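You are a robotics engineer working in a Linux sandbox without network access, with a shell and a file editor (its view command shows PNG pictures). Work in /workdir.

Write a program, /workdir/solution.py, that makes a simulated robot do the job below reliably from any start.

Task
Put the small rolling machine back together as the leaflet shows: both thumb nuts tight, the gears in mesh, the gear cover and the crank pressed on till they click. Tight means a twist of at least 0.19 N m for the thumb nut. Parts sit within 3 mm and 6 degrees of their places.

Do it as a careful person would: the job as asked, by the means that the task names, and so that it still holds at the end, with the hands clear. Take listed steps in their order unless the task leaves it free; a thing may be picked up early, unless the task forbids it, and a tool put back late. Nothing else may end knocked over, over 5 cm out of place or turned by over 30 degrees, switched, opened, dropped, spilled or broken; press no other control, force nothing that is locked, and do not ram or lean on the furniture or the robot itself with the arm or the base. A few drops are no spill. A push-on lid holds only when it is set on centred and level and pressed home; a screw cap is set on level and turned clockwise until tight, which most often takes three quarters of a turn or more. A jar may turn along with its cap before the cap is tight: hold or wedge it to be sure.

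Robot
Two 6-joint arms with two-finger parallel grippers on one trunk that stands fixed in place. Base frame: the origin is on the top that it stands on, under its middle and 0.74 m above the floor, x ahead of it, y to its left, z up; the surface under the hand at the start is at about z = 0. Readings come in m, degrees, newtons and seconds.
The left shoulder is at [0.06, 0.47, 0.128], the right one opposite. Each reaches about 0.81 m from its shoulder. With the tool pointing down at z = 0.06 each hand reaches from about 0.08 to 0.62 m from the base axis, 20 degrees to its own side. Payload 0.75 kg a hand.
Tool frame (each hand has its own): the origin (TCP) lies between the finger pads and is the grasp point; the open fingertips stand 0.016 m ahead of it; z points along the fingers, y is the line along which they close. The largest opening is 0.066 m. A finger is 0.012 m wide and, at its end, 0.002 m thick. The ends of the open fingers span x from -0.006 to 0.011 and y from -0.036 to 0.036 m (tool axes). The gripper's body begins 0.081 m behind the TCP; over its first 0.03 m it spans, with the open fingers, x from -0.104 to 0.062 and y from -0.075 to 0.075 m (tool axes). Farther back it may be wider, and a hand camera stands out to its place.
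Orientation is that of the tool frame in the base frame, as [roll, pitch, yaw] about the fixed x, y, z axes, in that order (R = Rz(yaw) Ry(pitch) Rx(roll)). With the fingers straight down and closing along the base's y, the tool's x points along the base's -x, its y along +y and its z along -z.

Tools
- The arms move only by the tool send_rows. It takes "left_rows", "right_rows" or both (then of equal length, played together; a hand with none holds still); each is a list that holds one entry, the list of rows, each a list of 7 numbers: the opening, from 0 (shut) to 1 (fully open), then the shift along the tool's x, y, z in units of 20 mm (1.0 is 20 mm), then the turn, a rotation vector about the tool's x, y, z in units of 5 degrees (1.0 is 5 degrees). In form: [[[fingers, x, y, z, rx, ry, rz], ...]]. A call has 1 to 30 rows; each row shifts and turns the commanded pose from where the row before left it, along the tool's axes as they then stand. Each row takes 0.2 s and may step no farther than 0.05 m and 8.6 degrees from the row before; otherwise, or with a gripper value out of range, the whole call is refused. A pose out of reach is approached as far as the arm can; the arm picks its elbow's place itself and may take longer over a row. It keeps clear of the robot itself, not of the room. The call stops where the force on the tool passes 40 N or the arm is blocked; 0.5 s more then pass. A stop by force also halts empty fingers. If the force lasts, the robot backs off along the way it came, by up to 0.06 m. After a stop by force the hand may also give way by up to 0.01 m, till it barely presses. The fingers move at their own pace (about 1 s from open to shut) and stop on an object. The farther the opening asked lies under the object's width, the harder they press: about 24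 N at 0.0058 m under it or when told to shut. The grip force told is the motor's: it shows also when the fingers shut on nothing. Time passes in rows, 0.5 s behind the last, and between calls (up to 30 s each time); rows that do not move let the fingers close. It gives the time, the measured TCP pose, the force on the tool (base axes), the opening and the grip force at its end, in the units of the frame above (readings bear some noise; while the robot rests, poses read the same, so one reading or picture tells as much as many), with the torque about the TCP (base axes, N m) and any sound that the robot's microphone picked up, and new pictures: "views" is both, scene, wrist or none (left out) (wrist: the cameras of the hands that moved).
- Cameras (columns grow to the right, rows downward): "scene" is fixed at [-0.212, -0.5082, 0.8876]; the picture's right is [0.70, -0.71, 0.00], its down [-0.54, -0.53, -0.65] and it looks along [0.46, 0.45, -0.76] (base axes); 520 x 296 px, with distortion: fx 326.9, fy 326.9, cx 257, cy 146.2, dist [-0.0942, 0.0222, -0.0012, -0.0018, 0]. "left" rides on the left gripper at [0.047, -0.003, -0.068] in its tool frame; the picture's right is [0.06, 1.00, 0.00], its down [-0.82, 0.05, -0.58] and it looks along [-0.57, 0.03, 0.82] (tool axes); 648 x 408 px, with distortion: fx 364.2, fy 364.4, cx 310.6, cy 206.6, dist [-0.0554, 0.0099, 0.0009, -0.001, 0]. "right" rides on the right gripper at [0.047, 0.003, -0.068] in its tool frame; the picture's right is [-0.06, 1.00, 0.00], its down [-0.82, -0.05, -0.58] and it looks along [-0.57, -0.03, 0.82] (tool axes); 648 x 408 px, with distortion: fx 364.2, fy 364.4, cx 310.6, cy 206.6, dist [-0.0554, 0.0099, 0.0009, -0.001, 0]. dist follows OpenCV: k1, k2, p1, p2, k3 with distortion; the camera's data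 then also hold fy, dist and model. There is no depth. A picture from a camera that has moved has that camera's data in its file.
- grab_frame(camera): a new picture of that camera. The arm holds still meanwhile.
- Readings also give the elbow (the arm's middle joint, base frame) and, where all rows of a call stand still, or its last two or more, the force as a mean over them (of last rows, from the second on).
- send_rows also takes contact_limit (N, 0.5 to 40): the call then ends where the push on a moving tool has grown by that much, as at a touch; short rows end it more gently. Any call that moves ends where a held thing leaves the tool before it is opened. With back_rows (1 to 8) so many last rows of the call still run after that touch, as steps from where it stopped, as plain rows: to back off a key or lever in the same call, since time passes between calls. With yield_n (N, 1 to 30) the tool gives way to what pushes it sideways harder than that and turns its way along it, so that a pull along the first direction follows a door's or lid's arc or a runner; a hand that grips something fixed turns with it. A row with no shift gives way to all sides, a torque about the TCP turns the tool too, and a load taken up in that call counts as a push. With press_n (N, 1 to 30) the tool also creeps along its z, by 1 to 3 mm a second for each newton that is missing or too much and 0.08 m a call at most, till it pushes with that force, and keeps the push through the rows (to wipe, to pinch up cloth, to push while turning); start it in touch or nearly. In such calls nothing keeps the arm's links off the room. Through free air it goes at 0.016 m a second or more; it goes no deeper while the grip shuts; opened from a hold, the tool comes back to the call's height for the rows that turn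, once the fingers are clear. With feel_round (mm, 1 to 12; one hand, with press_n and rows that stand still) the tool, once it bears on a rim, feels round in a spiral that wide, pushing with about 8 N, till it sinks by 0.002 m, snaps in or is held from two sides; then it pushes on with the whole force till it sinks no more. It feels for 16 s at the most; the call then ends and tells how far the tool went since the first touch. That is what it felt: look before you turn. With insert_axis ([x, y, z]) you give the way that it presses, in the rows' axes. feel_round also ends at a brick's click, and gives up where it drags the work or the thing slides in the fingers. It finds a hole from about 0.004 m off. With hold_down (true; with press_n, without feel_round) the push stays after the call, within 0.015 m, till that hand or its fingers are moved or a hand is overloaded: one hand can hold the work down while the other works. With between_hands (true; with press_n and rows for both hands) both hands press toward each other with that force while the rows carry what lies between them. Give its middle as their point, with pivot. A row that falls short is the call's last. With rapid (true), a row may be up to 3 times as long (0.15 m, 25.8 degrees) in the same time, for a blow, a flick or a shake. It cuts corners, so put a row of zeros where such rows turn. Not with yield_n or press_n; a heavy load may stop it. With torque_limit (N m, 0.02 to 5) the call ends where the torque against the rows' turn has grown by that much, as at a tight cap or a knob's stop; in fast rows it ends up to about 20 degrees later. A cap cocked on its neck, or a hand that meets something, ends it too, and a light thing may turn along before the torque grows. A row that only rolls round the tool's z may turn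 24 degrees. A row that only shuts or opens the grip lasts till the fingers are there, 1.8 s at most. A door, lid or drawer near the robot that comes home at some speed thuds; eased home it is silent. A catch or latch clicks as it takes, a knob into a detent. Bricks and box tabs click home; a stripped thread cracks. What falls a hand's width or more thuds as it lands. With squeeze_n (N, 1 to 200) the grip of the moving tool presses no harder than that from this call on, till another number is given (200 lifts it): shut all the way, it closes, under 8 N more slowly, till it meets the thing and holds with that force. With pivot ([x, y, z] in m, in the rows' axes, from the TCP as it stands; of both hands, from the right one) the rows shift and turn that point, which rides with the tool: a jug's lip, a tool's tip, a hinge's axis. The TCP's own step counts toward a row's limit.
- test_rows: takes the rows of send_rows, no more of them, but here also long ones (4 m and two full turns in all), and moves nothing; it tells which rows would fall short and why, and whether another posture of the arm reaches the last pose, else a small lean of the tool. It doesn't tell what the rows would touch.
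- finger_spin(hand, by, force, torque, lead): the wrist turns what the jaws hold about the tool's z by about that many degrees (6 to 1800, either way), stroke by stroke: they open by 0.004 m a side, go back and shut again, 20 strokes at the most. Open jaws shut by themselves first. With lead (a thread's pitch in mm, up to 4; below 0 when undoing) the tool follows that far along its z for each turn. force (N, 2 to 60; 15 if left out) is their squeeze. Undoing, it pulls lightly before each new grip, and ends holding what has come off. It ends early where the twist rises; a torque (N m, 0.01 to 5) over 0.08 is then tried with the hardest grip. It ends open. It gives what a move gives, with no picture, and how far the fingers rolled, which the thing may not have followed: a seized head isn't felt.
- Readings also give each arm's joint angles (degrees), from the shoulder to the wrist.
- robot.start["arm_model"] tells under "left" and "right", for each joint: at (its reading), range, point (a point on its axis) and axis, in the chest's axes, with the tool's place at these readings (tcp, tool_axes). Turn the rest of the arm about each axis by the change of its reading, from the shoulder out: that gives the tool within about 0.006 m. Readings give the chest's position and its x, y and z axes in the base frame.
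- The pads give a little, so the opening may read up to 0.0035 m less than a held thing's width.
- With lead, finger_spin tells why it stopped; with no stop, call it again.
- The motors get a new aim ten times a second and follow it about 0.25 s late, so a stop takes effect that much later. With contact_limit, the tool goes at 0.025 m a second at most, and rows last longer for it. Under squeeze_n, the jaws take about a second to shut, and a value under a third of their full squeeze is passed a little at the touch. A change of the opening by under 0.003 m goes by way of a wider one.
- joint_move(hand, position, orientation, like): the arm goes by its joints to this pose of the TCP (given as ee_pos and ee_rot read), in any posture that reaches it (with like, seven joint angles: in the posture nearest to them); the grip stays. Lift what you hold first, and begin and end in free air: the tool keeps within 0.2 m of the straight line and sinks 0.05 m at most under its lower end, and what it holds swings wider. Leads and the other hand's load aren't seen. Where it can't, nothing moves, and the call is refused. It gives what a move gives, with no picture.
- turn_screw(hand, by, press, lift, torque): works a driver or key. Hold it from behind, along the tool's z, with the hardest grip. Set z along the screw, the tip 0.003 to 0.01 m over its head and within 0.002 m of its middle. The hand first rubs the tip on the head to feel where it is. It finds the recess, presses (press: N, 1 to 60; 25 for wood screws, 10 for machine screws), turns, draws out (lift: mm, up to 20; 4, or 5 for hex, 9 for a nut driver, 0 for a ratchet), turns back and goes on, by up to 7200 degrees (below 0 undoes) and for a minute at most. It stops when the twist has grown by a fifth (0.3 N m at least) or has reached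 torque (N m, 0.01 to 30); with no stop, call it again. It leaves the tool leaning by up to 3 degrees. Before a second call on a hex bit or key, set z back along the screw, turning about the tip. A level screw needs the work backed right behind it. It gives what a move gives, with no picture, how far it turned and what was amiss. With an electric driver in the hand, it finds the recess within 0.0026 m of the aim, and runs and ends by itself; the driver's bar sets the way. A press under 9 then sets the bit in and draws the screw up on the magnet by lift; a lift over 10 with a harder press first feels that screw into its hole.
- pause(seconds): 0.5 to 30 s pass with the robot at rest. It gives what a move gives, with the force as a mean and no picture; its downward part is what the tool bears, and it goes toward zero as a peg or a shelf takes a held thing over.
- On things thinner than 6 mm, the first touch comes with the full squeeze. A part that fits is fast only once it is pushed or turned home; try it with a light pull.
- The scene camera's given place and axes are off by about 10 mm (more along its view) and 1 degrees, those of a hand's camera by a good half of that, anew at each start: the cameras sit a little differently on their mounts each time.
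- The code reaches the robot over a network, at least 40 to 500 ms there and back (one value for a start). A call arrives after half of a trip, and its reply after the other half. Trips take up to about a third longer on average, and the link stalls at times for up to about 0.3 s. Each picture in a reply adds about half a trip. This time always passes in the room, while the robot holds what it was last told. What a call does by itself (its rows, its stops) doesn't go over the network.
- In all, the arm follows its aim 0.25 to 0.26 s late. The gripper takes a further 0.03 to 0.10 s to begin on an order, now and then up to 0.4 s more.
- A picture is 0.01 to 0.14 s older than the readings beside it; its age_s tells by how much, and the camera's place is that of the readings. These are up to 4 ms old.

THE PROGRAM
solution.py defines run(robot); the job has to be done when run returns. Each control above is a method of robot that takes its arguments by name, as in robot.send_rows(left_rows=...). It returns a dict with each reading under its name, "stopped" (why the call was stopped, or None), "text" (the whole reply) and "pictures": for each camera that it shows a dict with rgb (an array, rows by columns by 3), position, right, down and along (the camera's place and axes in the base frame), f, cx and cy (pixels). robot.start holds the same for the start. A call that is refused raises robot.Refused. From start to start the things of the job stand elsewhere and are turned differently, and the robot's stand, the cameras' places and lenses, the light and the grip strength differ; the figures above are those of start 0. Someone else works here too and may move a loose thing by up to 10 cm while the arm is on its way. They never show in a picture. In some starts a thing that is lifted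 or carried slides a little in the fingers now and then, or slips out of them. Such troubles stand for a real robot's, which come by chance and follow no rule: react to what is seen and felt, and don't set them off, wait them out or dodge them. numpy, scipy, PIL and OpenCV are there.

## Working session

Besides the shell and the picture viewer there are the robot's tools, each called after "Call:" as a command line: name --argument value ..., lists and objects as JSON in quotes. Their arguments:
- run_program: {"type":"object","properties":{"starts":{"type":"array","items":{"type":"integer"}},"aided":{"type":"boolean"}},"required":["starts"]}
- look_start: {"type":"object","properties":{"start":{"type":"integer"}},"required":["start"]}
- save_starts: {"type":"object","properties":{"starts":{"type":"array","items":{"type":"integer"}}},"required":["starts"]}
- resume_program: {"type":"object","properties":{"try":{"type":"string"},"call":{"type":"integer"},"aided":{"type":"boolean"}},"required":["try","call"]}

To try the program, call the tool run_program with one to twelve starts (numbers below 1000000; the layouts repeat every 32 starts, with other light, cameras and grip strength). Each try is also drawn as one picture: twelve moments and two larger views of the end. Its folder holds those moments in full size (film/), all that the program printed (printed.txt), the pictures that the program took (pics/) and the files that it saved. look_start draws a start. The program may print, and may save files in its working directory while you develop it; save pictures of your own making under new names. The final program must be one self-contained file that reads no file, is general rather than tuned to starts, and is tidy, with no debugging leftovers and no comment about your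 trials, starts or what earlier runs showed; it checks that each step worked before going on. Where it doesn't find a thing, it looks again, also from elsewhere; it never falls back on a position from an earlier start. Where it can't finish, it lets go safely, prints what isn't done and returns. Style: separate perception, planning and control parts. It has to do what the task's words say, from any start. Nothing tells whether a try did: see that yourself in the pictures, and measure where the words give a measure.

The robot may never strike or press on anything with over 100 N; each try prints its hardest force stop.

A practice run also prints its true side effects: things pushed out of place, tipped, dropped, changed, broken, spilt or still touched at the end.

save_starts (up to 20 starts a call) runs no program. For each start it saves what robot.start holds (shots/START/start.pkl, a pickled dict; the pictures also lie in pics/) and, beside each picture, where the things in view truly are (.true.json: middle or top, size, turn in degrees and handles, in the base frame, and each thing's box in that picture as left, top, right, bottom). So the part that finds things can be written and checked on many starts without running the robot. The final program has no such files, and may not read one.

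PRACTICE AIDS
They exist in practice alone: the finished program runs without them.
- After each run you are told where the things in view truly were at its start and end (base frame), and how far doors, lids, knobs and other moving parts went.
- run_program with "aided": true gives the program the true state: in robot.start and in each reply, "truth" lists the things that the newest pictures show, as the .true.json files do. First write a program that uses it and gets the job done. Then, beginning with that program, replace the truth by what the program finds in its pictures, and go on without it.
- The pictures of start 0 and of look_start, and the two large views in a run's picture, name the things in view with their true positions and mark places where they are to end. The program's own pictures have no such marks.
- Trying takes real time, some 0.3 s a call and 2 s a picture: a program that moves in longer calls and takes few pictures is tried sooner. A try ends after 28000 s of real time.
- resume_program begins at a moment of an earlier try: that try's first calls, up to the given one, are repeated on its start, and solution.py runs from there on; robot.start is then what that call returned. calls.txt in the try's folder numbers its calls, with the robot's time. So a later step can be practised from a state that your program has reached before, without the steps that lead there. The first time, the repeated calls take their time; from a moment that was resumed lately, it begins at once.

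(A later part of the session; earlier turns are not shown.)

View /workdir/v/a.png

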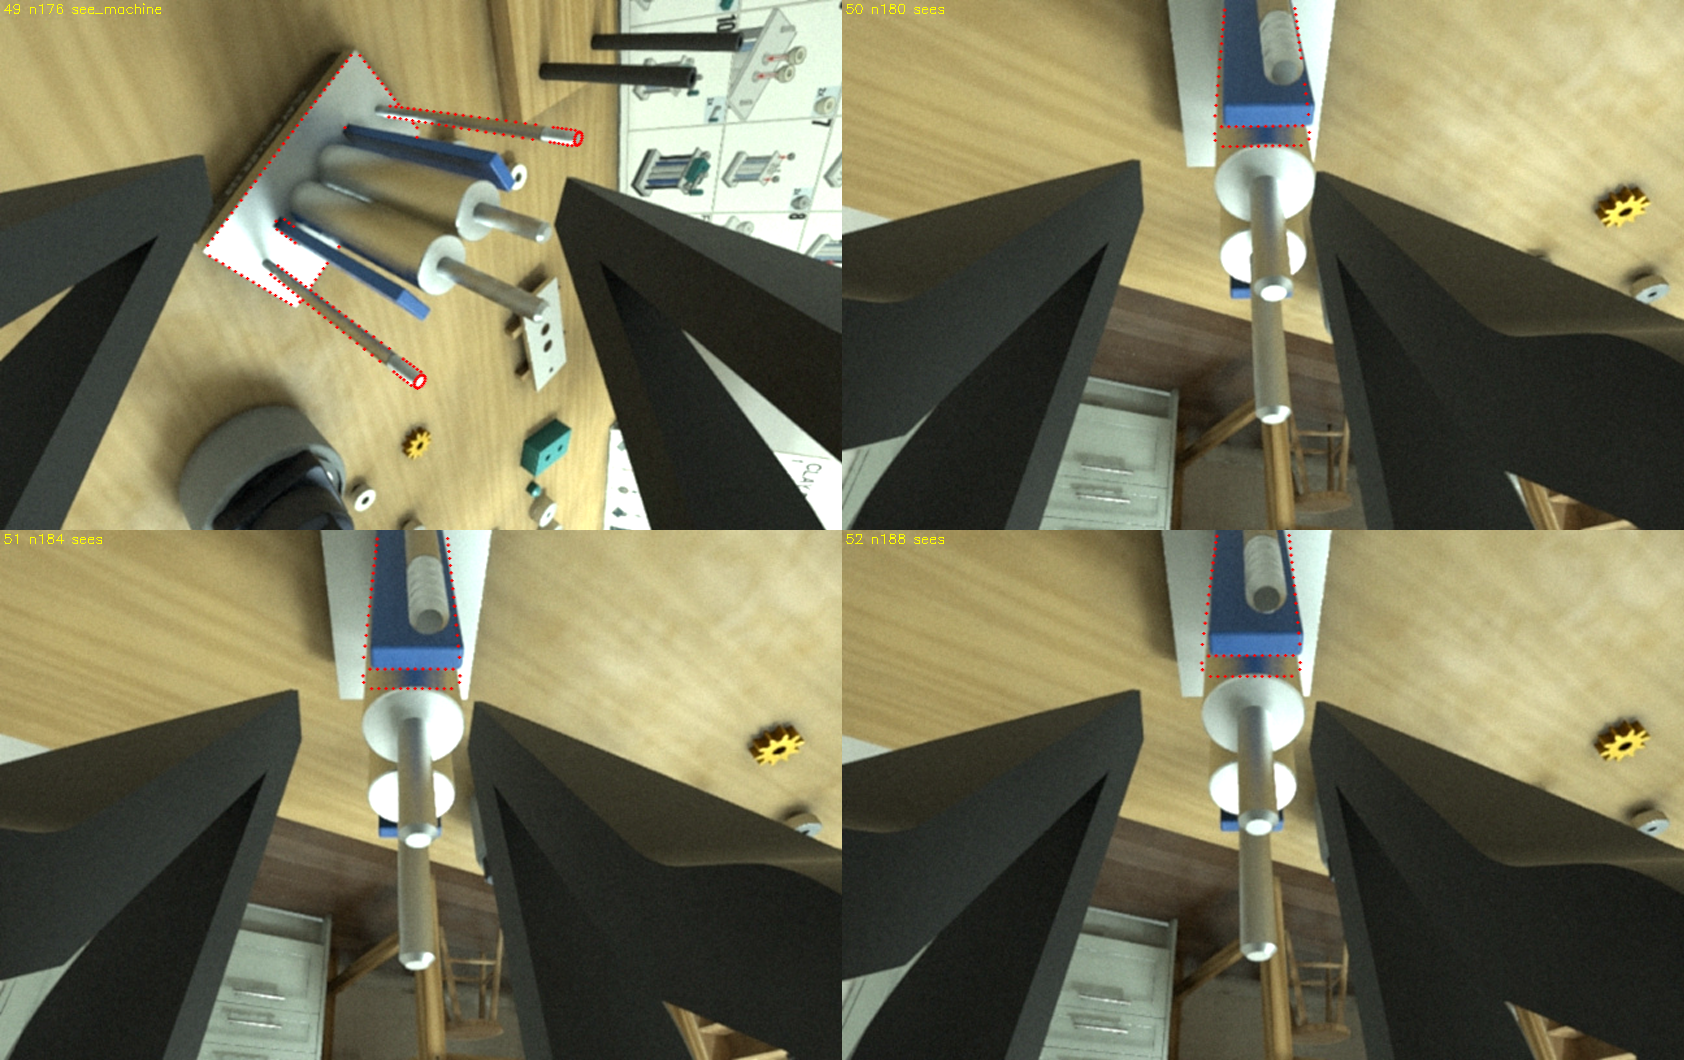

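```bash
cd /workdir && awk '$1>=753 && $1<=834' runs/048_start24/log.txt | cut -c1-420; ls runs/048_start25
```

```text
753    trk 127 see_machine machine13 0.81 287 [-0.1  0.4 -0.7 -0.2 -0.  -0.3]
753 CHECK gear cover 0.92 [-0.6  -0.23  0.5   0.11 -0.59  0.05] 117
753 STATE step 14 crank clock 1348 wall 1177 cpu 54
753 plans crank ['1.5', 'inf']
757    loc 128 sees crank 0.81 141 [ 0.1 -1.1 -0.3 -0.2  0.1 -0.3]
760    loc 129 sees crank 0.72 84 [ 0.2  0.4 -0.4  0.  -0.1  0.7]
765 pick left crank tilt -0 lean 0 [-1.2   1.25  1.18 -0.25 -0.31 -0.1 ] open 0.0165 32.9 [-1.  -0.3  2.2]
767    trk 130 see_load crank 0.87 52 [-0.4 -0.2 -1.   0.2  0.6  0.4]
767 inspection [0. 0. 0.] cost 0.83
768    # send_rows stopped in row 9 (left hand): the held thing left the tool; the commanded pose is now the measured one
768 DROPPED crank [284.57  90.29  98.63]
774 retook aim [-0.32 -2.42  1.06 -0.39 -1.2   0.39] [-0.19 -0.71  0.64 -0.28 -0.24  0.13]
775 sweep left 0.648
781    loc 134 confirm crank 0.62 233 [-0.2 -0.3  0.  -0.1  0.   0.8]
781    loc 135 confirm crank 0.38 204 [ 0.6  1.3  0.9 -0.8  0.2  0.5]
781    loc 136 confirm crank 0.33 205 [ 0.9  0.9 -2.5  0.9 -1.4 -2.3]
781    loc 134 confirm crank 0.72 233 [-3.5 -0.7  1.6 -0.2  1.2  0.7]
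781    loc 135 confirm crank 0.39 204 [ 1.7  1.2  0.3 -0.6 -0.2  0.4]
781    loc 136 confirm crank 0.32 205 [ 0.3  1.  -2.   0.2  0.1  0.4]
781    loc 134 confirm crank 0.54 157 [-0.1 -0.  -1.  -0.1 -0.1 -0. ]
781    loc 135 confirm crank 0.44 167 [-2.9 -1.4  0.5  0.2  3.3  1.4]
781    loc 136 confirm crank 0.37 158 [-0.2 -1.  -0.2  0.1  0.2  0.2]
781    loc 134 confirm crank 0.55 154 [ 0.4  2.   0.1  0.2 -0.1 -0.9]
781    loc 135 confirm crank 0.42 167 [-0.7 -0.6  1.1 -0.2  1.1  0.3]
781    loc 136 confirm crank 0.36 158 [-0.  -1.2 -0.4 -0.1 -0.4  0.5]
781    loc 134 resting_fits crank 0.21 167 [-3.5 -8.6  0.4 -0.4 -0.4 -4.3]
781    loc 134 resting_fits crank 0.33 167 [ 14.3 -16.2  -0.7   1.3  -0.6  26.6]
781    loc 134 resting_fits crank 0.32 167 [ 4.8 -3.5 -0.5 -1.6  0.   2.6]
781    loc 134 resting_fits crank 0.38 167 [-2.7 -1.6 -1.2  1.2 -1.1 -7.9]
781    loc 134 resting_fits crank 0.36 147 [-0.9  1.1  1.1 -0.   0.8  3.4]
781    loc 134 resting_fits crank 0.35 147 [ -0.2  18.9   1.   -2.    1.3 -21.7]
781    loc 134 resting_fits crank 0.32 167 [-8.1 19.8  1.2 -0.9  0.4 -9.9]
781    loc 134 resting_fits crank 0.38 167 [ -3.8 -17.4   2.6  -0.6   0.4  19.8]
781    loc 134 resting_fits crank 0.35 167 [ 7.4  1.9  2.2  0.6  0.9 -1. ]
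781    loc 134 resting_fits crank 0.46 167 [-17.9   0.6  -2.2   0.2  -1.6   0.2]
781    loc 134 resting_fits crank 0.51 167 [  5.   20.9  -0.8  -0.3  -1.  -30. ]
781    loc 134 resting_fits crank 0.33 167 [ 18.    5.4   2.3  -3.1  -0.3 -22.6]
781    loc 134 resting_fits crank 0.28 233 [ 5.3 -0.1 -4.9  0.2 -1.4 -0.2]
781    loc 134 resting_fits crank 0.18 234 [-11.6  -0.6   8.9  -0.1  34.8  -0.1]
781    loc 134 resting_fits crank 0.45 210 [ 7.2 -1.7 21.2 -1.4 23.5 -0.2]
781    loc 134 resting_fits crank 0.5 210 [ 6.1 -3.5  3.8 -1.9 -6.4  0.3]
781    loc 134 resting_fits crank 0.56 232 [  9.8  -1.7 -14.5  -4.  -29.5   0.3]
781    loc 134 resting_fits crank 0.41 195 [-19.1   0.8   8.7   4.5  20.8   0.2]
781    loc 134 resting_fits crank 0.21 195 [-12.1   0.3  -7.8  -0.2  10.5   0.4]
781    loc 134 resting_fits crank 0.25 196 [-18.6   0.3  20.6  -0.3  21.3  -0. ]
781    loc 134 resting_fits crank 0.44 197 [-15.2   0.3  26.5  -1.7  18.   -0.1]
781    loc 134 resting_fits crank 0.47 197 [-16.7   1.4  -3.1  -1.6 -11.9  -0.2]
781    loc 134 resting_fits crank 0.32 198 [-4.3 -0.9 -4.9  0.1 -1.7 -0.2]
781    loc 134 resting_fits crank 0.25 197 [-5.5 -1.2 10.5 -0.3 22.5 -0.6]
781    loc 134 resting_fits crank 0.26 199 [ -1.7   1.1 -11.6   0.4   0.4  -0. ]
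781    loc 134 resting_fits crank 0.2 199 [ 0.1 -0.1 -5.1 -0.2 12.7  0.1]
781    loc 134 resting_fits crank 0.33 198 [  7.5   0.2  -1.    0.2 -22.2   0. ]
781    loc 134 resting_fits crank 0.51 200 [ 2.9 -0.7 11.1 -1.2 -0.4  0.1]
781    loc 134 resting_fits crank 0.31 197 [-0.7 -0.5 -3.5 -1.2 -0.1 -0.2]
781    loc 134 resting_fits crank 0.28 234 [-10.5  -0.9  21.7  -1.4  12.9   0.1]
781    loc 134 resting_fits crank 0.2 195 [-15.8  -0.4  11.5   0.8  33.6  -0.1]
781    loc 134 resting_fits crank 0.25 209 [-15.4  -0.8 -16.1   0.5 -30.4  -0.1]
781    loc 134 resting_fits crank 0.48 211 [-13.3   1.5 -12.    4.5 -18.1   0. ]
781    loc 134 resting_fits crank 0.48 233 [-12.2   0.8   2.9   3.7  -0.4  -0.3]
781    loc 134 resting_fits crank 0.55 232 [-9.5  1.6 30.4  3.8 29.5 -0.2]
781    loc 134 resting_fits crank 0.32 202 [ 23.   -0.8 -18.2   2.5 -17.   -0.1]
781    loc 134 confirm crank 0.48 232 [ 0.   0.1  0.1  0.3  0.  -0.5]
781    loc 135 confirm crank 0.49 208 [-1.6 -1.6  0.9  2.6 -0.1  0.1]
781    loc 136 confirm crank 0.45 211 [ 0.4  0.5 -1.4  9.3  0.2 -1. ]
781    loc 134 confirm crank 0.41 197 [ 1.2  4.1  0.8 -1.5 -0.4 -1.5]
781    loc 135 confirm crank 0.51 208 [-1.6 -4.6  0.4 -6.7  0.3  1.7]
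781    loc 136 confirm crank 0.46 211 [ 0.3  0.6 -1.2  8.4 -0.1 -0.3]
781    loc 134 confirm crank 0.53 232 [ 0.   0.1  0.  -0.3  0.   0.5]
781    loc 135 confirm crank 0.51 207 [-0.6  4.2  0.3  3.7 -0.2 -1.7]
781    loc 136 confirm crank 0.54 206 [-0.9  2.  -0.2  0.9 -0.2 -0.9]
781    loc 134 confirm crank 0.65 211 [ 1.6 -0.6 -0.2 -3.8  0.3  1.1]
781    loc 135 confirm crank 0.51 207 [-0.7 -0.  -0.4  2.9 -0.2 -0.5]
781    loc 136 confirm crank 0.56 206 [-1.2  1.2  0.5  0.8  0.2  0.1]
781    loc 134 confirm crank 0.51 211 [ 0.2 -1.   0.2 -1.8 -0.3 -1.2]
781    loc 135 confirm crank 0.5 210 [ 0.8  7.4 -0.4  3.7  1.  -8.6]
781    loc 136 confirm crank 0.55 208 [ 0.3  0.3  0.6  0.6  2.8 -0.5]
781    loc 134 confirm crank 0.6 211 [-2.2 -2.5 -0.7 -2.4  2.   2. ]
781    loc 135 confirm crank 0.53 211 [-1.6 -0.3  1.2 -3.9 -1.1  3. ]
781    loc 136 confirm crank 0.45 209 [-2.6  0.7 -0.9 -4.6  0.9  0.8]
781    loc 135 resting_fits crank 0.27 160 [ 15.8 -13.2   2.1   0.8   0.2   6.1]
781    loc 135 resting_fits crank 0.27 165 [  6.6 -11.3   0.9   1.7  -1.3   2.8]
781    loc 135 resting_fits crank 0.28 166 [-9.3 -3.1 -0.9  0.4  0.2 -8.6]
781    loc 135 resting_fits crank 0.32 167 [ -9.2  20.2  -2.3  -1.4  -1.9 -20.7]
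781    loc 135 resting_fits crank 0.45 167 [ -5.5 -17.4   2.3  -0.3  -0.8  -5. ]
781    loc 135 resting_fits crank 0.45 164 [-15.8   2.4  -4.    0.6  -5.1 -11. ]
781    loc 135 resting_fits crank 0.34 148 [-15.    6.3   1.3   0.4  -0.5   4.8]
781    loc 135 resting_fits crank 0.32 156 [-16.2  16.1   2.1  -1.8  -0.9  -7.8]
781    loc 135 resting_fits crank 0.39 162 [-10.2   4.9   0.1   0.6   0.1  -6.4]
781    loc 135 resting_fits crank 0.41 167 [-14.6   2.5  -2.6   1.    0.2   0.3]
781    loc 135 resting_fits crank 0.35 167 [-5.7 -0.6  1.8  2.6  0.4 15.7]
781    loc 135 resting_fits crank 0.39 166 [13.3 -7.2 -0.   1.  -2.4 -6.1]
781    loc 135 resting_fits crank 0.29 200 [15.6  1.3 -3.6  0.4  5.6 -0.3]
781    loc 135 resting_fits crank 0.17 210 [-20.2  -1.1  14.1  -0.5  29.1   0.2]
781    loc 135 resting_fits crank 0.24 212 [ 15.4   1.5 -11.5   0.5 -12.9  -1.7]
781    loc 135 resting_fits crank 0.53 206 [-10.1   1.    4.8   0.3   1.4   1.8]
781    loc 135 resting_fits crank 0.57 211 [ 20.2   0.4  -6.9   0.2 -28.6   1.7]
781    loc 135 resting_fits crank 0.37 234 [-10.5  -0.2  17.5  -1.   33.   -0.3]
781    loc 135 resting_fits crank 0.41 233 [-14.7   0.6  -8.4  -0.9   1.7   0.2]
781    loc 135 resting_fits crank 0.24 190 [-9.7  2.  -8.4 -0.5  5.6 -0.8]
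781    loc 135 resting_fits crank 0.31 196 [-9.8  0.1 21.8 -0.2 10.1 -0.4]
781    loc 135 resting_fits crank 0.29 196 [ -5.4   0.6  -1.8   1.1 -15.8   0.2]
781    loc 135 resting_fits crank 0.24 205 [-7.5  0.1  9.6 -0.9 25.3  0.3]
781    loc 135 resting_fits crank 0.26 206 [  5.9   1.5 -13.8   0.2 -11.5  -0.5]
781    loc 135 resting_fits crank 0.35 231 [ 16.4  -0.6 -10.7   0.8  -1.7   1. ]
781    loc 135 resting_fits crank 0.32 201 [ 6.5 -2.5 -3.4  0.4 18.8  2. ]
781    loc 135 resting_fits crank 0.31 203 [14.8  0.6 11.  -1.  -6.5  0.2]
781    loc 135 resting_fits crank 0.26 152 [ 16.8   0.   -2.2  -0.2 -15.6   0.5]
781    loc 135 resting_fits crank 0.23 198 [12.8  0.9 -6.   0.4 -7.9  0.4]
781    loc 135 resting_fits crank 0.35 195 [-16.7  -0.5   7.1  -0.1  10.2  -0.1]
781    loc 135 resting_fits crank 0.33 209 [-14.   -1.4 -29.3   0.3 -21.6  -0.5]
781    loc 135 resting_fits crank 0.27 189 [-19.2  -0.   16.2   0.2  31.3  -0.7]
781    loc 135 resting_fits crank 0.23 209 [-12.4   2.6  12.3   0.1  27.9  -1.7]
781    loc 135 resting_fits crank 0.52 206 [-17.8  -2.1   3.5  -0.7  -1.2   1.3]
781    loc 135 resting_fits crank 0.5 206 [-13.1  -3.   32.3  -0.2  28.4   2.1]
781    loc 135 resting_fits crank 0.23 212 [ 11.5  -2.3  -2.7  -0.3 -12.    1.5]
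781    loc 134 confirm crank 0.58 211 [ 0.8  0.8 -1.7 -4.  -1.  -0.7]
781    loc 135 confirm crank 0.55 211 [-0.7  1.2  0.3  3.1  0.6  0.4]
781    loc 136 confirm crank 0.48 206 [ 0.6 -1.9  1.2  1.1  0.   0.6]
781    loc 134 confirm crank 0.61 211 [ 0.2 -0.4 -1.4 -4.  -0.6  0.1]
781    loc 135 confirm crank 0.56 211 [-0.8  1.9  0.5  3.   0.7 -0.6]
781    loc 136 confirm crank 0.48 206 [ 0.5 -1.6  1.   1.  -0.   0.6]
781    loc 134 confirm crank 0.55 233 [ 0.1  0.5 -1.3 -3.7 -0.9 -0.7]
781    loc 135 confirm crank 0.54 206 [-0.2  1.3  0.2  2.9  0.8  0.6]
781    loc 136 confirm crank 0.53 208 [ 1.   0.3  0.5  1.  -0.6 -1. ]
781    loc 134 confirm crank 0.57 210 [ 1.9  0.3 -0.8 -3.7 -0.3  0.3]
781    loc 135 confirm crank 0.56 208 [-2.1 -1.8  0.2 -3.3 -0.3 -1.8]
781    loc 136 confirm crank 0.36 209 [-0.1 -1.4 -0.5 -3.8 -0.3 -0.5]
781    loc 134 confirm crank 0.58 211 [ 0.1 -0.8 -0.8  3.9  0.7 -0.5]
781    loc 135 confirm crank 0.52 207 [-0.1 -1.2 -0.5 -3.  -0.5  0. ]
781    loc 136 confirm crank 0.45 210 [ 0.4 -0.8  0.6 -0.8  0.4 -0.4]
781    loc 134 confirm crank 0.66 211 [ 1.3  1.1 -0.1  3.4  0.1  0.1]
781    loc 135 confirm crank 0.52 207 [-1.6 -0.3 -0.5 -2.7 -0.4  0.2]
781    loc 136 confirm crank 0.45 210 [ 0.4 -1.1  0.5 -0.8  0.3 -0.2]
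781    loc 136 resting_fits crank 0.31 165 [24.2  0.1  3.1 -0.9  1.7  2.9]
781    loc 136 resting_fits crank 0.21 167 [ -4.9  11.2   0.6  -0.7   0.3 -13.4]
781    loc 136 resting_fits crank 0.29 167 [-1.2 -2.7  0.1 -1.3  1.   1.7]
781    loc 136 resting_fits crank 0.39 164 [-1.3 -3.1 -0.1 -0.9  0.1 -5.2]
781    loc 136 resting_fits crank 0.36 160 [-14.9  -0.4   5.4   0.2   1.5 -13.2]
781    loc 136 resting_fits crank 0.33 158 [-11.9  -8.7  -1.6   2.4  -2.2   4.7]
781    loc 136 resting_fits crank 0.36 161 [-21.2   5.3   0.8   0.8  -1.7  -6. ]
781    loc 136 resting_fits crank 0.35 167 [-8.5  4.6 -0.2  0.8 -1.4  6.7]
781    loc 136 resting_fits crank 0.29 167 [ -1.9 -20.8   0.2  -0.8  -0.3  20.5]
781    loc 136 resting_fits crank 0.34 166 [-3.8  2.1  0.7  2.1  0.1 -1.9]
781    loc 136 resting_fits crank 0.24 166 [-2.3  2.1  0.7 -0.2 -0.7  4.6]
781    loc 136 resting_fits crank 0.19 166 [ 5.2  3.4  1.  -0.7 -0.2  7.5]
781    loc 136 resting_fits crank 0.24 211 [23.2  2.1  1.3  0.3 -0.1 -0.9]
781    loc 136 resting_fits crank 0.22 208 [ -6.    0.3 -17.8   0.   -1.6  -0.9]
781    loc 136 resting_fits crank 0.24 207 [11.9  0.2 -5.1  0.7 -9.3 -0.1]
781    loc 136 resting_fits crank 0.56 206 [-0.9  3.4  4.   0.7  0.3 -0.5]
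781    loc 136 resting_fits crank 0.54 206 [ 11.4   1.2 -12.6   0.9 -29.4   0.5]
781    loc 136 resting_fits crank 0.38 191 [-23.4   1.1 -11.    3.9   0.4   1.3]
781    loc 136 resting_fits crank 0.27 197 [-15.8  -0.6  22.    0.9  29.1   1.2]
781    loc 136 resting_fits crank 0.29 197 [ -5.    0.2 -19.9   0.5 -12.3   0.9]
781    loc 136 resting_fits crank 0.41 202 [-12.1  -1.3  16.5   6.5  10.9   0.4]
781    loc 136 resting_fits crank 0.35 204 [ -3.5  -2.   -3.4   0.8 -18.8   0.3]
781    loc 136 resting_fits crank 0.28 202 [-3.9 -0.6 -2.2  0.4  3.2 -1.1]
781    loc 136 resting_fits crank 0.35 211 [16.1  2.7 -6.4 -1.   5.4  0.4]
781    loc 136 resting_fits crank 0.2 203 [-7.6 -0.2 -2.2 -0.7 15.8  0.1]
781    loc 136 resting_fits crank 0.21 200 [-7.8  1.4  0.2  0.7  3.9 -1.3]
781    loc 136 resting_fits crank 0.25 193 [ 12.7   1.8   5.5  -0.4 -11.4  -0.3]
781    loc 136 resting_fits crank 0.45 186 [ 3.  -1.  14.1 -2.5 -0.   0. ]
781    loc 136 resting_fits crank 0.24 193 [ 5.7  0.8 -7.7 -0.6 -6.6 -0.4]
781    loc 136 resting_fits crank 0.23 209 [-8.4  1.1 -7.5  3.3 -5.2 -0.9]
781    loc 136 resting_fits crank 0.26 191 [-16.3   2.2  22.8   1.   41.9  -1.4]
781    loc 136 resting_fits crank 0.25 207 [-15.5  -1.1   5.4  -0.4  25.5  -0.5]
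781    loc 136 resting_fits crank 0.47 211 [-12.3   2.8  -0.9   6.8 -10.2  -1.3]
781    loc 136 resting_fits crank 0.36 210 [-11.1   0.1   4.6   2.2   3.7   0.4]
781    loc 136 resting_fits crank 0.29 211 [ 6.4 -0.  23.8  0.6  6.9  0.9]
781    loc 136 resting_fits crank 0.24 201 [  7.6   0.3 -10.9   0.8  -2.9   0.1]
781    loc 134 confirm crank 0.66 210 [ 2.6  0.  -0.7 -3.9  0.1  1.4]
781    loc 135 confirm crank 0.5 207 [-0.7  0.5 -0.4  2.8 -0.2 -1.2]
781    loc 136 confirm crank 0.55 206 [-0.9  1.4  0.4  0.8 -0.1 -0.7]
781    loc 134 confirm crank 0.66 211 [ 1.5 -0.2 -0.  -3.7  0.3  0.9]
781    loc 135 confirm crank 0.53 207 [-0.7 -0.9 -0.6  2.8 -0.3 -0.4]
781    loc 136 confirm crank 0.56 206 [-1.2  1.1  0.6  0.8  0.2  0.1]
781    loc 134 confirm crank 0.63 211 [-2.2 -1.9 -0.9 -4.2 -0.2 -0. ]
781    loc 135 confirm crank 0.5 207 [-0.7  3.1  0.3  3.  -0.1 -0.3]
781    loc 136 confirm crank 0.55 206 [-1.4  1.9 -0.1  0.8 -0.1 -0.7]
781    loc 134 confirm crank 0.67 211 [ 1.9 -0.5 -0.3 -3.8  0.2  1.1]
781    loc 135 confirm crank 0.51 207 [-0.7  0.2 -0.5  2.8 -0.2 -0.6]
781    loc 136 confirm crank 0.55 206 [-1.2  1.2  0.5  0.8  0.2 -0. ]
781    loc 134 confirm crank 0.32 195 [-0.3 -6.8 -4.4  0.6 -0.9  3.7]
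781    loc 135 confirm crank 0.49 208 [-1.  -3.   1.6  3.   0.2  1.7]
781    loc 136 confirm crank 0.49 212 [-0.2  0.5 -0.5 -1.1 -0.3 -1.6]
781    loc 134 confirm crank 0.35 200 [-1.1 -2.6 -1.2 -0.6  0.5  0.8]
781    loc 135 confirm crank 0.54 208 [-2.3 -2.7 -0.   2.3 -0.2  1.4]
781    loc 136 confirm crank 0.41 212 [ 0.9 -1.  -0.7 -0.3 -0.3 -1.2]
781 EXAMINED crank 3 0.58 [471.07 -28.71   3.7   10.79   3.68  93.54] [467.52 -21.83  13.92  69.67  69.21  68.52]
787    loc 137 confirm crank 0.75 233 [-1.2  2.3  0.1 -0.1  0.1 -2. ]
787    loc 138 confirm crank 0.52 176 [ 0.7  0.9 -0.9  0.6 -2.7  4.6]
787    loc 139 confirm crank 0.44 204 [-2.6 -3.1  2.1 -0.7  3.1  6.1]
787    loc 137 confirm crank 0.74 233 [-3.1 -0.  -1.2  0.5 -0.6  0. ]
787    loc 138 confirm crank 0.77 183 [ 0.   0.3  0.1  1.6 -0.4  0.6]
787    loc 139 confirm crank 0.73 205 [-0.9 -1.2  0.3 -2.1  0.7 -0.5]
787    loc 137 confirm crank 0.52 165 [ 0.  -0.1  0.8 -0.7  0.1 -0. ]
787    loc 138 confirm crank 0.37 167 [-1.1  1.4 -2.5  2.4  1.5  0.6]
787    loc 139 confirm crank 0.27 165 [-3.6 -3.6 -5.2 -0.4  3.7 -1. ]
787    loc 137 confirm crank 0.43 167 [-0.5  2.3 -0.9 -0.6  1.1  0.5]
787    loc 138 confirm crank 0.33 167 [-0.9  1.9 -1.4 -0.9  0.5 -1.3]
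787    loc 139 confirm crank 0.32 167 [-1.8  0.  -1.7  0.9  3.2 -1.6]
787    loc 137 confirm crank 0.8 232 [ 0.7  0.7 -1.7  0.7 -1.3 -0. ]
787    loc 138 confirm crank 0.76 182 [ 0.5 -0.7 -0.2  1.6 -0.9  1. ]
< truncated lines 203-219 >
...crank 0.25 167 [ 14.9 -13.    0.4  -1.6   0.5   4.6]
787    loc 137 resting_fits crank 0.26 167 [-7.6 -2.4  0.5  0.9  0.3 22.4]
787    loc 137 resting_fits crank 0.27 167 [-1.2 -0.  -1.6 -0.1  0.  11.9]
787    loc 137 resting_fits crank 0.39 147 [13.9 -1.9 -0.6  0.2  0.5  2.2]
787    loc 137 resting_fits crank 0.28 147 [ 15.8  10.5   2.3   0.6   0.9 -11.6]
787    loc 137 resting_fits crank 0.26 167 [ 11.2  12.   -0.8  -1.6  -0.2 -17.5]
787    loc 137 resting_fits crank 0.26 167 [-2.   8.4 -1.9 -0.7 -1.4  2.8]
787    loc 137 resting_fits crank 0.23 147 [-13.3   5.8  -0.5  -0.5  -0.4  16.1]
787    loc 137 resting_fits crank 0.34 167 [ 13.2 -15.4  -0.3   1.8   0.7  13.9]
787    loc 137 resting_fits crank 0.4 147 [-0.7 -1.5  1.9 -2.   1.7  3.9]
787    loc 137 resting_fits crank 0.33 147 [-1.4 -6.9 -1.1 -0.4  0.2 -2.2]
787    loc 137 resting_fits crank 0.27 167 [  4.9   5.9  -0.1   0.3   0.5 -17.3]
787    loc 137 resting_fits crank 0.21 197 [-1.5 -0.4 -1.8 -0.1 -9.4  0. ]
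787    loc 137 resting_fits crank 0.28 192 [ 2.4 -0.7 19.  -0.3  5.8 -0. ]
787    loc 137 resting_fits crank 0.28 201 [ 9.7  0.5 -2.6 -0.3 15.5 -0.2]
787    loc 137 resting_fits crank 0.29 201 [ 19.7   0.9 -15.7   0.9 -14.4  -0. ]
787    loc 137 resting_fits crank 0.61 233 [ 19.2   0.9 -13.6   3.5 -29.8  -0. ]
787    loc 137 resting_fits crank 0.24 199 [-15.5   2.4   6.    0.1   3.2   0.4]
787    loc 137 resting_fits crank 0.19 194 [-10.1   0.6   8.    0.1  34.8  -0.1]
787    loc 137 resting_fits crank 0.2 210 [-9.3  0.6  5.2 -0.5 11.7  0.2]
787    loc 137 resting_fits crank 0.34 208 [ 4.2 -2.1 21.  -1.  15.6  0.6]
787    loc 137 resting_fits crank 0.32 210 [ 5.3 -2.  19.5 -1.8  5.3  0.2]
787    loc 137 resting_fits crank 0.32 208 [  5.2  -1.8   0.8  -0.5 -24.    0.3]
787    loc 137 resting_fits crank 0.27 197 [ 17.4  -0.3 -18.5  -0.2 -25.3  -0.1]
787    loc 137 resting_fits crank 0.25 232 [ 5.3  0.8 -9.4  0.8 -2.6 -0. ]
787    loc 137 resting_fits crank 0.24 198 [  3.3  -0.4 -18.6  -1.1 -12.8   0. ]
787    loc 137 resting_fits crank 0.26 209 [ 2.1 -0.1  8.6  1.1  1.5 -0.2]
787    loc 137 resting_fits crank 0.59 233 [ 8.3  1.6 15.2  3.  -0.3  0.1]
787    loc 137 resting_fits crank 0.29 193 [17.  -0.2  8.5  0.2 -1.5  0.1]
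787    loc 137 resting_fits crank 0.25 198 [-13.7   0.3  15.5  -1.1  17.5  -0.2]
787    loc 137 resting_fits crank 0.21 182 [-12.1  -0.7   2.    0.   -9.4   0.2]
787    loc 137 resting_fits crank 0.18 181 [-19.1   0.4  27.4  -0.2  14.4  -0.2]
787    loc 137 resting_fits crank 0.69 234 [ 16.5  -1.4 -15.3  -3.2 -30.2  -0.4]
787    loc 137 resting_fits crank 0.83 233 [ 0.4  1.3 -0.6 -2.9 -0.5 -3.1]
787    loc 137 resting_fits crank 0.83 233 [ 0.6  2.  20.4 -3.5 29.6 -1.6]
787    loc 137 resting_fits crank 0.2 211 [  6.9   0.8 -16.9   1.3 -20.8   0. ]
787    loc 137 confirm crank 0.85 233 [ 0.5 -1.6 -0.1 -0.2 -0.1 -3.4]
787    loc 138 confirm crank 0.77 182 [ 0.2  0.4 -0.1  1.6 -1.2  2.7]
787    loc 139 confirm crank 0.73 205 [-0.9 -1.4  0.8 -2.2  1.7  1.7]
787    loc 137 confirm crank 0.8 233 [ 0.4  2.  -0.5  0.6 -0.4 -1.3]
787    loc 138 confirm crank 0.76 182 [ 0.5 -0.6 -0.1  1.6 -0.8  0.9]
787    loc 139 confirm crank 0.74 205 [-0.8 -1.5  0.7 -2.1  1.2  0.5]
787    loc 137 confirm crank 0.85 234 [ 0.5 -1.2 -0.  -0.2 -0.  -3.2]
787    loc 138 confirm crank 0.78 181 [ 0.1  0.6 -0.   1.6 -1.3  2.9]
787    loc 139 confirm crank 0.73 205 [-1.  -1.3  0.7 -2.2  1.9  2. ]
787    loc 137 confirm crank 0.82 233 [ 0.4  2.1 -0.5  0.6 -0.4 -1.3]
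787    loc 138 confirm crank 0.77 182 [ 0.5 -0.6 -0.1  1.6 -0.8  1. ]
787    loc 139 confirm crank 0.74 205 [-0.9 -1.4  0.7 -2.1  1.2  0.5]
787    loc 137 confirm crank 0.73 233 [-1.2  3.9  0.  -0.2  0.1 -4. ]
787    loc 138 confirm crank 0.55 183 [ 0.5  0.7 -1.1  0.5 -1.3  0.7]
787    loc 139 confirm crank 0.51 205 [-3.  -4.3  1.5 -0.5  1.4  2. ]
787    loc 137 confirm crank 0.75 233 [-2.4  1.  -0.5  0.1 -0.3 -0.6]
787    loc 138 confirm crank 0.78 183 [ 0.1  0.2  0.1  1.6 -0.4  0.8]
787    loc 139 confirm crank 0.73 205 [-0.9 -1.1  0.3 -2.1  0.7 -0.5]
787    loc 138 resting_fits crank 0.3 162 [-10.5  -7.4   0.4  -2.2   0.1 -16.5]
787    loc 138 resting_fits crank 0.23 162 [  1.1   6.5  -0.1   3.3   0.2 -25.6]
787    loc 138 resting_fits crank 0.32 167 [ 9.6 10.7 -2.4  0.6 -0.8  2.2]
787    loc 138 resting_fits crank 0.38 167 [14.5 -2.5 -3.7  1.4 -1.9 -1.9]
787    loc 138 resting_fits crank 0.3 167 [15.   7.7  0.9  1.2 -0.1 -6.7]
787    loc 138 resting_fits crank 0.21 123 [-5.1 -1.9  0.  -0.3 -0.3  7.8]
787    loc 138 resting_fits crank 0.25 167 [-5.7 -1.7 -1.3 -0.3  0.1 15.3]
787    loc 138 resting_fits crank 0.18 167 [-1.6  6.  -0.6 -0.8 -0.2  1.4]
787    loc 138 resting_fits crank 0.28 167 [  6.  -19.6  -1.3  -0.    0.1  10.7]
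787    loc 138 resting_fits crank 0.37 167 [ 1.  -0.   2.  -0.3 -0.1 10.7]
787    loc 138 resting_fits crank 0.32 166 [ 2.9  1.9  0.7 -0.3 -0.6 -3.8]
787    loc 138 resting_fits crank 0.28 164 [  0.2  -1.3  -0.5  -1.7  -1.  -13.2]
787    loc 138 resting_fits crank 0.18 210 [ 23.1  -0.5 -38.8   0.1 -38.6   0.2]
787    loc 138 resting_fits crank 0.23 193 [-1.   1.8  5.2  1.  -0.  -1.2]
787    loc 138 resting_fits crank 0.29 197 [-8.3  0.2 15.8  0.8 18.4 -0.1]
787    loc 138 resting_fits crank 0.52 200 [14.2  0.5 -4.2  6.7  0.6 -0.3]
787    loc 138 resting_fits crank 0.36 203 [ 17.7   0.1  -7.9  -0.7 -15.5  -0. ]
787    loc 138 resting_fits crank 0.28 132 [-4.4 -0.4 -0.5  0.1 -5.  -0.3]
787    loc 138 resting_fits crank 0.37 211 [-8.7 -1.2  4.4 -5.4 32.3 -0. ]
787    loc 138 resting_fits crank 0.39 212 [ -0.1  -1.1 -19.1  -5.2   2.5   0.4]
787    loc 138 resting_fits crank 0.24 209 [ 3.8  0.1 14.7  0.1  5.1  0.3]
787    loc 138 resting_fits crank 0.52 209 [ 0.9 -2.1 20.7 -6.4  0.5  0.1]
787    loc 138 resting_fits crank 0.24 209 [-5.1 -1.5 11.  -0.5 15.6  0.5]
787    loc 138 resting_fits crank 0.3 208 [ 15.5  -0.8 -23.4  -0.3 -34.3  -0.2]
787    loc 138 resting_fits crank 0.25 230 [  9.7   0.3 -10.    0.1  -4.1  -0.3]
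787    loc 138 resting_fits crank 0.22 209 [ 11.6  -0.1 -20.2   0.7 -26.1  -0.6]
787    loc 138 resting_fits crank 0.27 208 [ 9.  -0.5 12.5 -0.5  6.5  0.4]
787    loc 138 resting_fits crank 0.49 209 [14.5  2.6 20.3  6.6 -0.8  0.7]
787    loc 138 resting_fits crank 0.31 212 [16.   0.7  8.3  0.8  3.2 -0.1]
787    loc 138 resting_fits crank 0.27 165 [-2.7  1.3  9.6  0.4 23.8  0.7]
787    loc 138 resting_fits crank 0.2 169 [-8.7  0.1 13.5  1.1 35.3 -0.1]
787    loc 138 resting_fits crank 0.25 203 [-13.4   1.7  -7.9   1.6   0.6   0.1]
787    loc 138 resting_fits crank 0.77 182 [ 11.    0.3 -18.4  -0.1 -30.7  -0.5]
787    loc 138 resting_fits crank 0.79 182 [ 0.9  0.4 -0.3 -0.2 -0.8 -0.8]
787    loc 138 resting_fits crank 0.79 182 [ 1.2  0.4 20.4 -0.4 29.  -1.1]
787    loc 138 resting_fits crank 0.2 192 [ 15.2  -0.2 -10.1   0.1 -16.7   0.3]
787    loc 137 confirm crank 0.84 233 [-0.4  0.8 -0.4 -2.8  0.4 -1.8]
787    loc 138 confirm crank 0.76 182 [ 0.4 -0.5 -0.   1.4 -0.7  1.1]
787    loc 139 confirm crank 0.73 205 [-0.9 -1.5  0.6 -2.3  1.2  0.6]
787    loc 137 confirm crank 0.82 233 [ 0.4  2.2 -0.5  0.5 -0.3 -1.5]
787    loc 138 confirm crank 0.76 182 [ 0.5 -0.7 -0.1  1.6 -0.8  1. ]
787    loc 139 confirm crank 0.74 205 [-0.8 -1.4  0.6 -2.1  1.1  0.5]
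787    loc 137 confirm crank 0.83 233 [-0.4  0.8 -0.3 -2.7  0.3 -2. ]
787    loc 138 confirm crank 0.76 182 [ 0.4 -0.5 -0.   1.4 -0.7  1.1]
787    loc 139 confirm crank 0.74 205 [-0.8 -1.4  0.6 -2.3  1.1  0.6]
787    loc 137 confirm crank 0.81 233 [ 0.3  2.1 -0.5  0.5 -0.3 -1.4]
787    loc 138 confirm crank 0.77 182 [ 0.5 -0.6 -0.1  1.6 -0.8  0.9]
787    loc 139 confirm crank 0.74 205 [-0.8 -1.4  0.7 -2.1  1.2  0.5]
787    loc 137 confirm crank 0.83 233 [-0.4  0.9 -0.3 -2.7  0.2 -2.3]
787    loc 138 confirm crank 0.77 182 [ 0.4 -0.5 -0.   1.4 -0.7  1. ]
787    loc 139 confirm crank 0.73 205 [-0.8 -1.5  0.6 -2.3  1.1  0.5]
787    loc 137 confirm crank 0.81 233 [ 0.3  2.2 -0.4  0.5 -0.3 -1.5]
787    loc 138 confirm crank 0.76 182 [ 0.5 -0.7 -0.1  1.6 -0.8  0.9]
787    loc 139 confirm crank 0.73 205 [-0.8 -1.5  0.6 -2.1  1.1  0.5]
787    loc 139 resting_fits crank 0.24 166 [-11.1   2.2  -0.7   0.3  -0.3  -8.3]
787    loc 139 resting_fits crank 0.3 158 [ 14.3 -10.2   2.    0.7   0.    0.7]
787    loc 139 resting_fits crank 0.25 167 [ 7.8 -0.2  0.9 -0.9  0.2 12. ]
787    loc 139 resting_fits crank 0.46 166 [-6.6  3.  -1.   4.   1.4 -0.3]
787    loc 139 resting_fits crank 0.5 167 [ 9.2 -2.4 -1.5  1.   1.2 -4.4]
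787    loc 139 resting_fits crank 0.38 161 [12.3 12.8 -1.2 -0.5  1.   4.5]
787    loc 139 resting_fits crank 0.37 150 [ 5.3 24.6 -3.   0.2 -2.9 -4.6]
787    loc 139 resting_fits crank 0.26 164 [-10.9   1.1   0.5  -0.2  -0.9  17.4]
787    loc 139 resting_fits crank 0.34 167 [ -0.9 -10.5  -1.4   0.8  -0.6  22.9]
787    loc 139 resting_fits crank 0.39 167 [ 1.1  0.6 -1.8  0.9 -0.7 -7.8]
787    loc 139 resting_fits crank 0.35 166 [  1.9   5.9  -7.2   0.   -3.3 -12.1]
787    loc 139 resting_fits crank 0.28 167 [ -5.8   5.   -1.5  -0.   -0.3 -21.7]
787    loc 139 resting_fits crank 0.24 220 [-16.1  -1.9   1.5   0.3   9.5  -0. ]
787    loc 139 resting_fits crank 0.21 211 [ 11.4   0.  -10.6  -0.4 -15.4  -1.4]
787    loc 139 resting_fits crank 0.26 211 [-4.2  0.4  1.7 -0.6  2.3 -0.6]
787    loc 139 resting_fits crank 0.44 207 [ 9.6 -0.1  0.7 -2.4  1.4  1.3]
787    loc 139 resting_fits crank 0.31 206 [ 8.9  2.2 -0.5  1.5 -3.1 -2. ]
787    loc 139 resting_fits crank 0.21 208 [ 5.9 -2.5  2.1 -1.2 -2.7  0.8]
787    loc 139 resting_fits crank 0.26 192 [-12.6   0.8   6.7  -0.1  32.1   1.5]
787    loc 139 resting_fits crank 0.25 193 [ -4.    0.7 -18.7   0.1   0.2   0.2]
787    loc 139 resting_fits crank 0.36 196 [ 2.2 -2.1 20.1 -0.3 14.9  1.4]
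787    loc 139 resting_fits crank 0.27 198 [  3.3  -0.6   2.4  -0.1 -12.8  -0.4]
787    loc 139 resting_fits crank 0.27 199 [  4.6  -3.1  -2.2   0.9 -24.4   0.1]
787    loc 139 resting_fits crank 0.25 204 [  9.9   0.4 -15.    0.4 -26.2   0.2]
787    loc 139 resting_fits crank 0.23 202 [ 13.3  -2.1 -34.4  -0.  -27.5   0.1]
787    loc 139 resting_fits crank 0.22 202 [-2.4 -0.8 -4.2  1.  14.1 -0.2]
787    loc 139 resting_fits crank 0.28 204 [  6.7   1.5   0.3  -0.2 -14.7  -0.7]
787    loc 139 resting_fits crank 0.52 153 [ 9.1  2.  12.5  3.7 -0.8 -0.3]
787    loc 139 resting_fits crank 0.24 197 [10.3  1.4  0.1 -0.3 -1.4 -0.6]
787    loc 139 resting_fits crank 0.3 197 [ 6.1 -0.7 -1.3  1.9 16.1 -0.5]
787    loc 139 resting_fits crank 0.25 209 [ -5.2   0.9  -3.9  -0.  -14.8  -1. ]
787    loc 139 resting_fits crank 0.25 210 [-9.3  0.4 19.9 -1.1 19.3  0.1]
787    loc 139 resting_fits crank 0.74 205 [ 10.1  -0.6 -18.7  -3.4 -29.8  -2.6]
787    loc 139 resting_fits crank 0.75 205 [-0.1 -0.8 -0.1 -3.9  0.2 -1.5]
787    loc 139 resting_fits crank 0.73 205 [ 0.3 -0.8 21.1 -4.1 30.3 -0.5]
787    loc 139 resting_fits crank 0.24 212 [ 9.3 -1.  -5.1 -1.  -8.8 -1.4]
787    loc 137 confirm crank 0.81 232 [ 0.5  2.2 -0.4  0.6 -0.6 -1.4]
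787    loc 138 confirm crank 0.76 182 [ 0.5 -0.6 -0.1  1.6 -0.9  1.1]
787    loc 139 confirm crank 0.74 205 [-0.9 -1.5  0.7 -2.1  1.2  0.6]
787    loc 137 confirm crank 0.81 233 [ 0.4  2.2 -0.5  0.6 -0.3 -1.4]
787    loc 138 confirm crank 0.77 182 [ 0.5 -0.7 -0.1  1.6 -0.8  0.9]
787    loc 139 confirm crank 0.73 205 [-0.8 -1.4  0.7 -2.1  1.2  0.5]
787    loc 137 confirm crank 0.81 232 [ 0.4  2.1 -0.3  0.7 -0.5 -1.3]
787    loc 138 confirm crank 0.76 182 [ 0.5 -0.5 -0.1  1.6 -0.9  1.1]
787    loc 139 confirm crank 0.74 205 [-0.8 -1.5  0.7 -2.1  1.2  0.5]
787    loc 137 confirm crank 0.81 233 [ 0.3  2.1 -0.5  0.6 -0.3 -1.4]
787    loc 138 confirm crank 0.77 182 [ 0.5 -0.7 -0.1  1.6 -0.8  0.9]
787    loc 139 confirm crank 0.73 205 [-0.8 -1.5  0.6 -2.1  1.2  0.5]
787    loc 137 confirm crank 0.82 233 [ 0.5  2.3 -0.3  0.6 -0.6 -1.4]
787    loc 138 confirm crank 0.77 182 [ 0.5 -0.7 -0.1  1.6 -0.9  1.1]
787    loc 139 confirm crank 0.74 205 [-0.8 -1.5  0.7 -2.1  1.2  0.5]
787    loc 137 confirm crank 0.81 233 [ 0.4  2.1 -0.5  0.6 -0.3 -1.4]
787    loc 138 confirm crank 0.76 182 [ 0.5 -0.7 -0.1  1.6 -0.8  1. ]
787    loc 139 confirm crank 0.73 205 [-0.8 -1.4  0.7 -2.1  1.1  0.4]
787 EXAMINED crank 3 0.78 [293.94  58.82   7.68  94.52 -38.87 -47.41] [326.03  12.01   9.34 -50.   -97.59  90.28]
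787 FOUND crank [293.12  29.02   8.7 ] lean 90
787 plans crank ['inf', 'inf', '6.4']
791    loc 140 sees crank 0.76 202 [ 1.6 -0.4  0.8 -0.1 -2.2 -0.1]
794    loc 141 sees crank 0.61 147 [-0.5  0.4 -0.3 -0.1  0.4  0.1]
794 plans crank ['inf', 'inf', '7.4']
797    loc 142 sees crank 0.8 202 [ 0.9  2.7 -0.7 -0.3  0.1 -0. ]
800    loc 143 sees crank 0.65 168 [-1.2 -1.8  0.4 -0.1 -0.   0. ]
805 pick right crank tilt -0 lean 90 [-0.12  0.67  0.09  0.03  0.1  -0.04] open 0.017 33.0 [-1.9 -2.8 -0.5]
807    trk 144 see_load crank 0.64 73 [-0.1  0.7 -0.9  0.2  0.3 -1.3]
809    trk 145 see_load crank 0.64 72 [-0.   0.   0.2  0.   0.   0.1]
814 put right crank tilt -0 lean 90 [ 110.11 -258.51    8.7 ]
815 plans crank ['inf', '4.2', '6.0']
818    loc 146 sees crank 0.76 204 [ 0.6  1.   0.8 -0.2 -0.3 -0.1]
821    loc 147 sees crank 0.71 137 [ 0.1  0.4  0.6 -0.1  0.1  0.1]
822    # send_rows right hand out of reach, approached as far as the arm can: row 1 (row 1: the arm would meet the robot's body; short by 0.009 m and 1.0 degrees)
823    # send_rows right hand out of reach, approached as far as the arm can: row 1 (row 1: the arm would meet the robot's body; short by 0.026 m and 1.0 degrees)
824    # send_rows right hand out of reach, approached as far as the arm can: row 1 (row 1: the arm would meet the robot's body; short by 0.024 m and 1.0 degrees)
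825    # send_rows right hand out of reach, approached as far as the arm can: row 1 (row 1: the arm would meet the robot's body; short by 0.032 m and 1.0 degrees)
826    # send_rows right hand out of reach, approached as far as the arm can: row 1 (row 1: the arm would meet the robot's body; short by 0.03 m and 1.0 degrees)
827    # send_rows right hand out of reach, approached as far as the arm can: row 1 (row 1: the arm would meet the robot's body; short by 0.031 m and 1.0 degrees)
828    # send_rows right hand out of reach, approached as far as the arm can: row 1 (row 1: the arm would meet the robot's body; short by 0.031 m and 1.0 degrees)
829    # send_rows right hand out of reach, approached as far as the arm can: row 1 (row 1: the arm would meet the robot's body; short by 0.03 m and 1.0 degrees)
830    # send_rows right hand out of reach, approached as far as the arm can: row 1 (row 1: the arm would meet the robot's body; short by 0.031 m and 1.0 degrees)
830 pick right crank tilt 42 lean 90 [ 20.37  -1.75 -24.73  -0.34  -0.15  -0.29] open 0.0289 0.0 [-0.3  1.1  0.4]
832 plans crank ['inf', '5.2', '7.0']
calls.txt
film
film.png
log.txt
pics
printed.txt
shots.pkl
solution.py
state_130.gz
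state_173.gz
state_210.gz
state_248.gz
state_284.gz
state_383.gz
state_414.gz
state_451.gz
state_583.gz
state_67.gz
state_709.gz
state_98.gz
```

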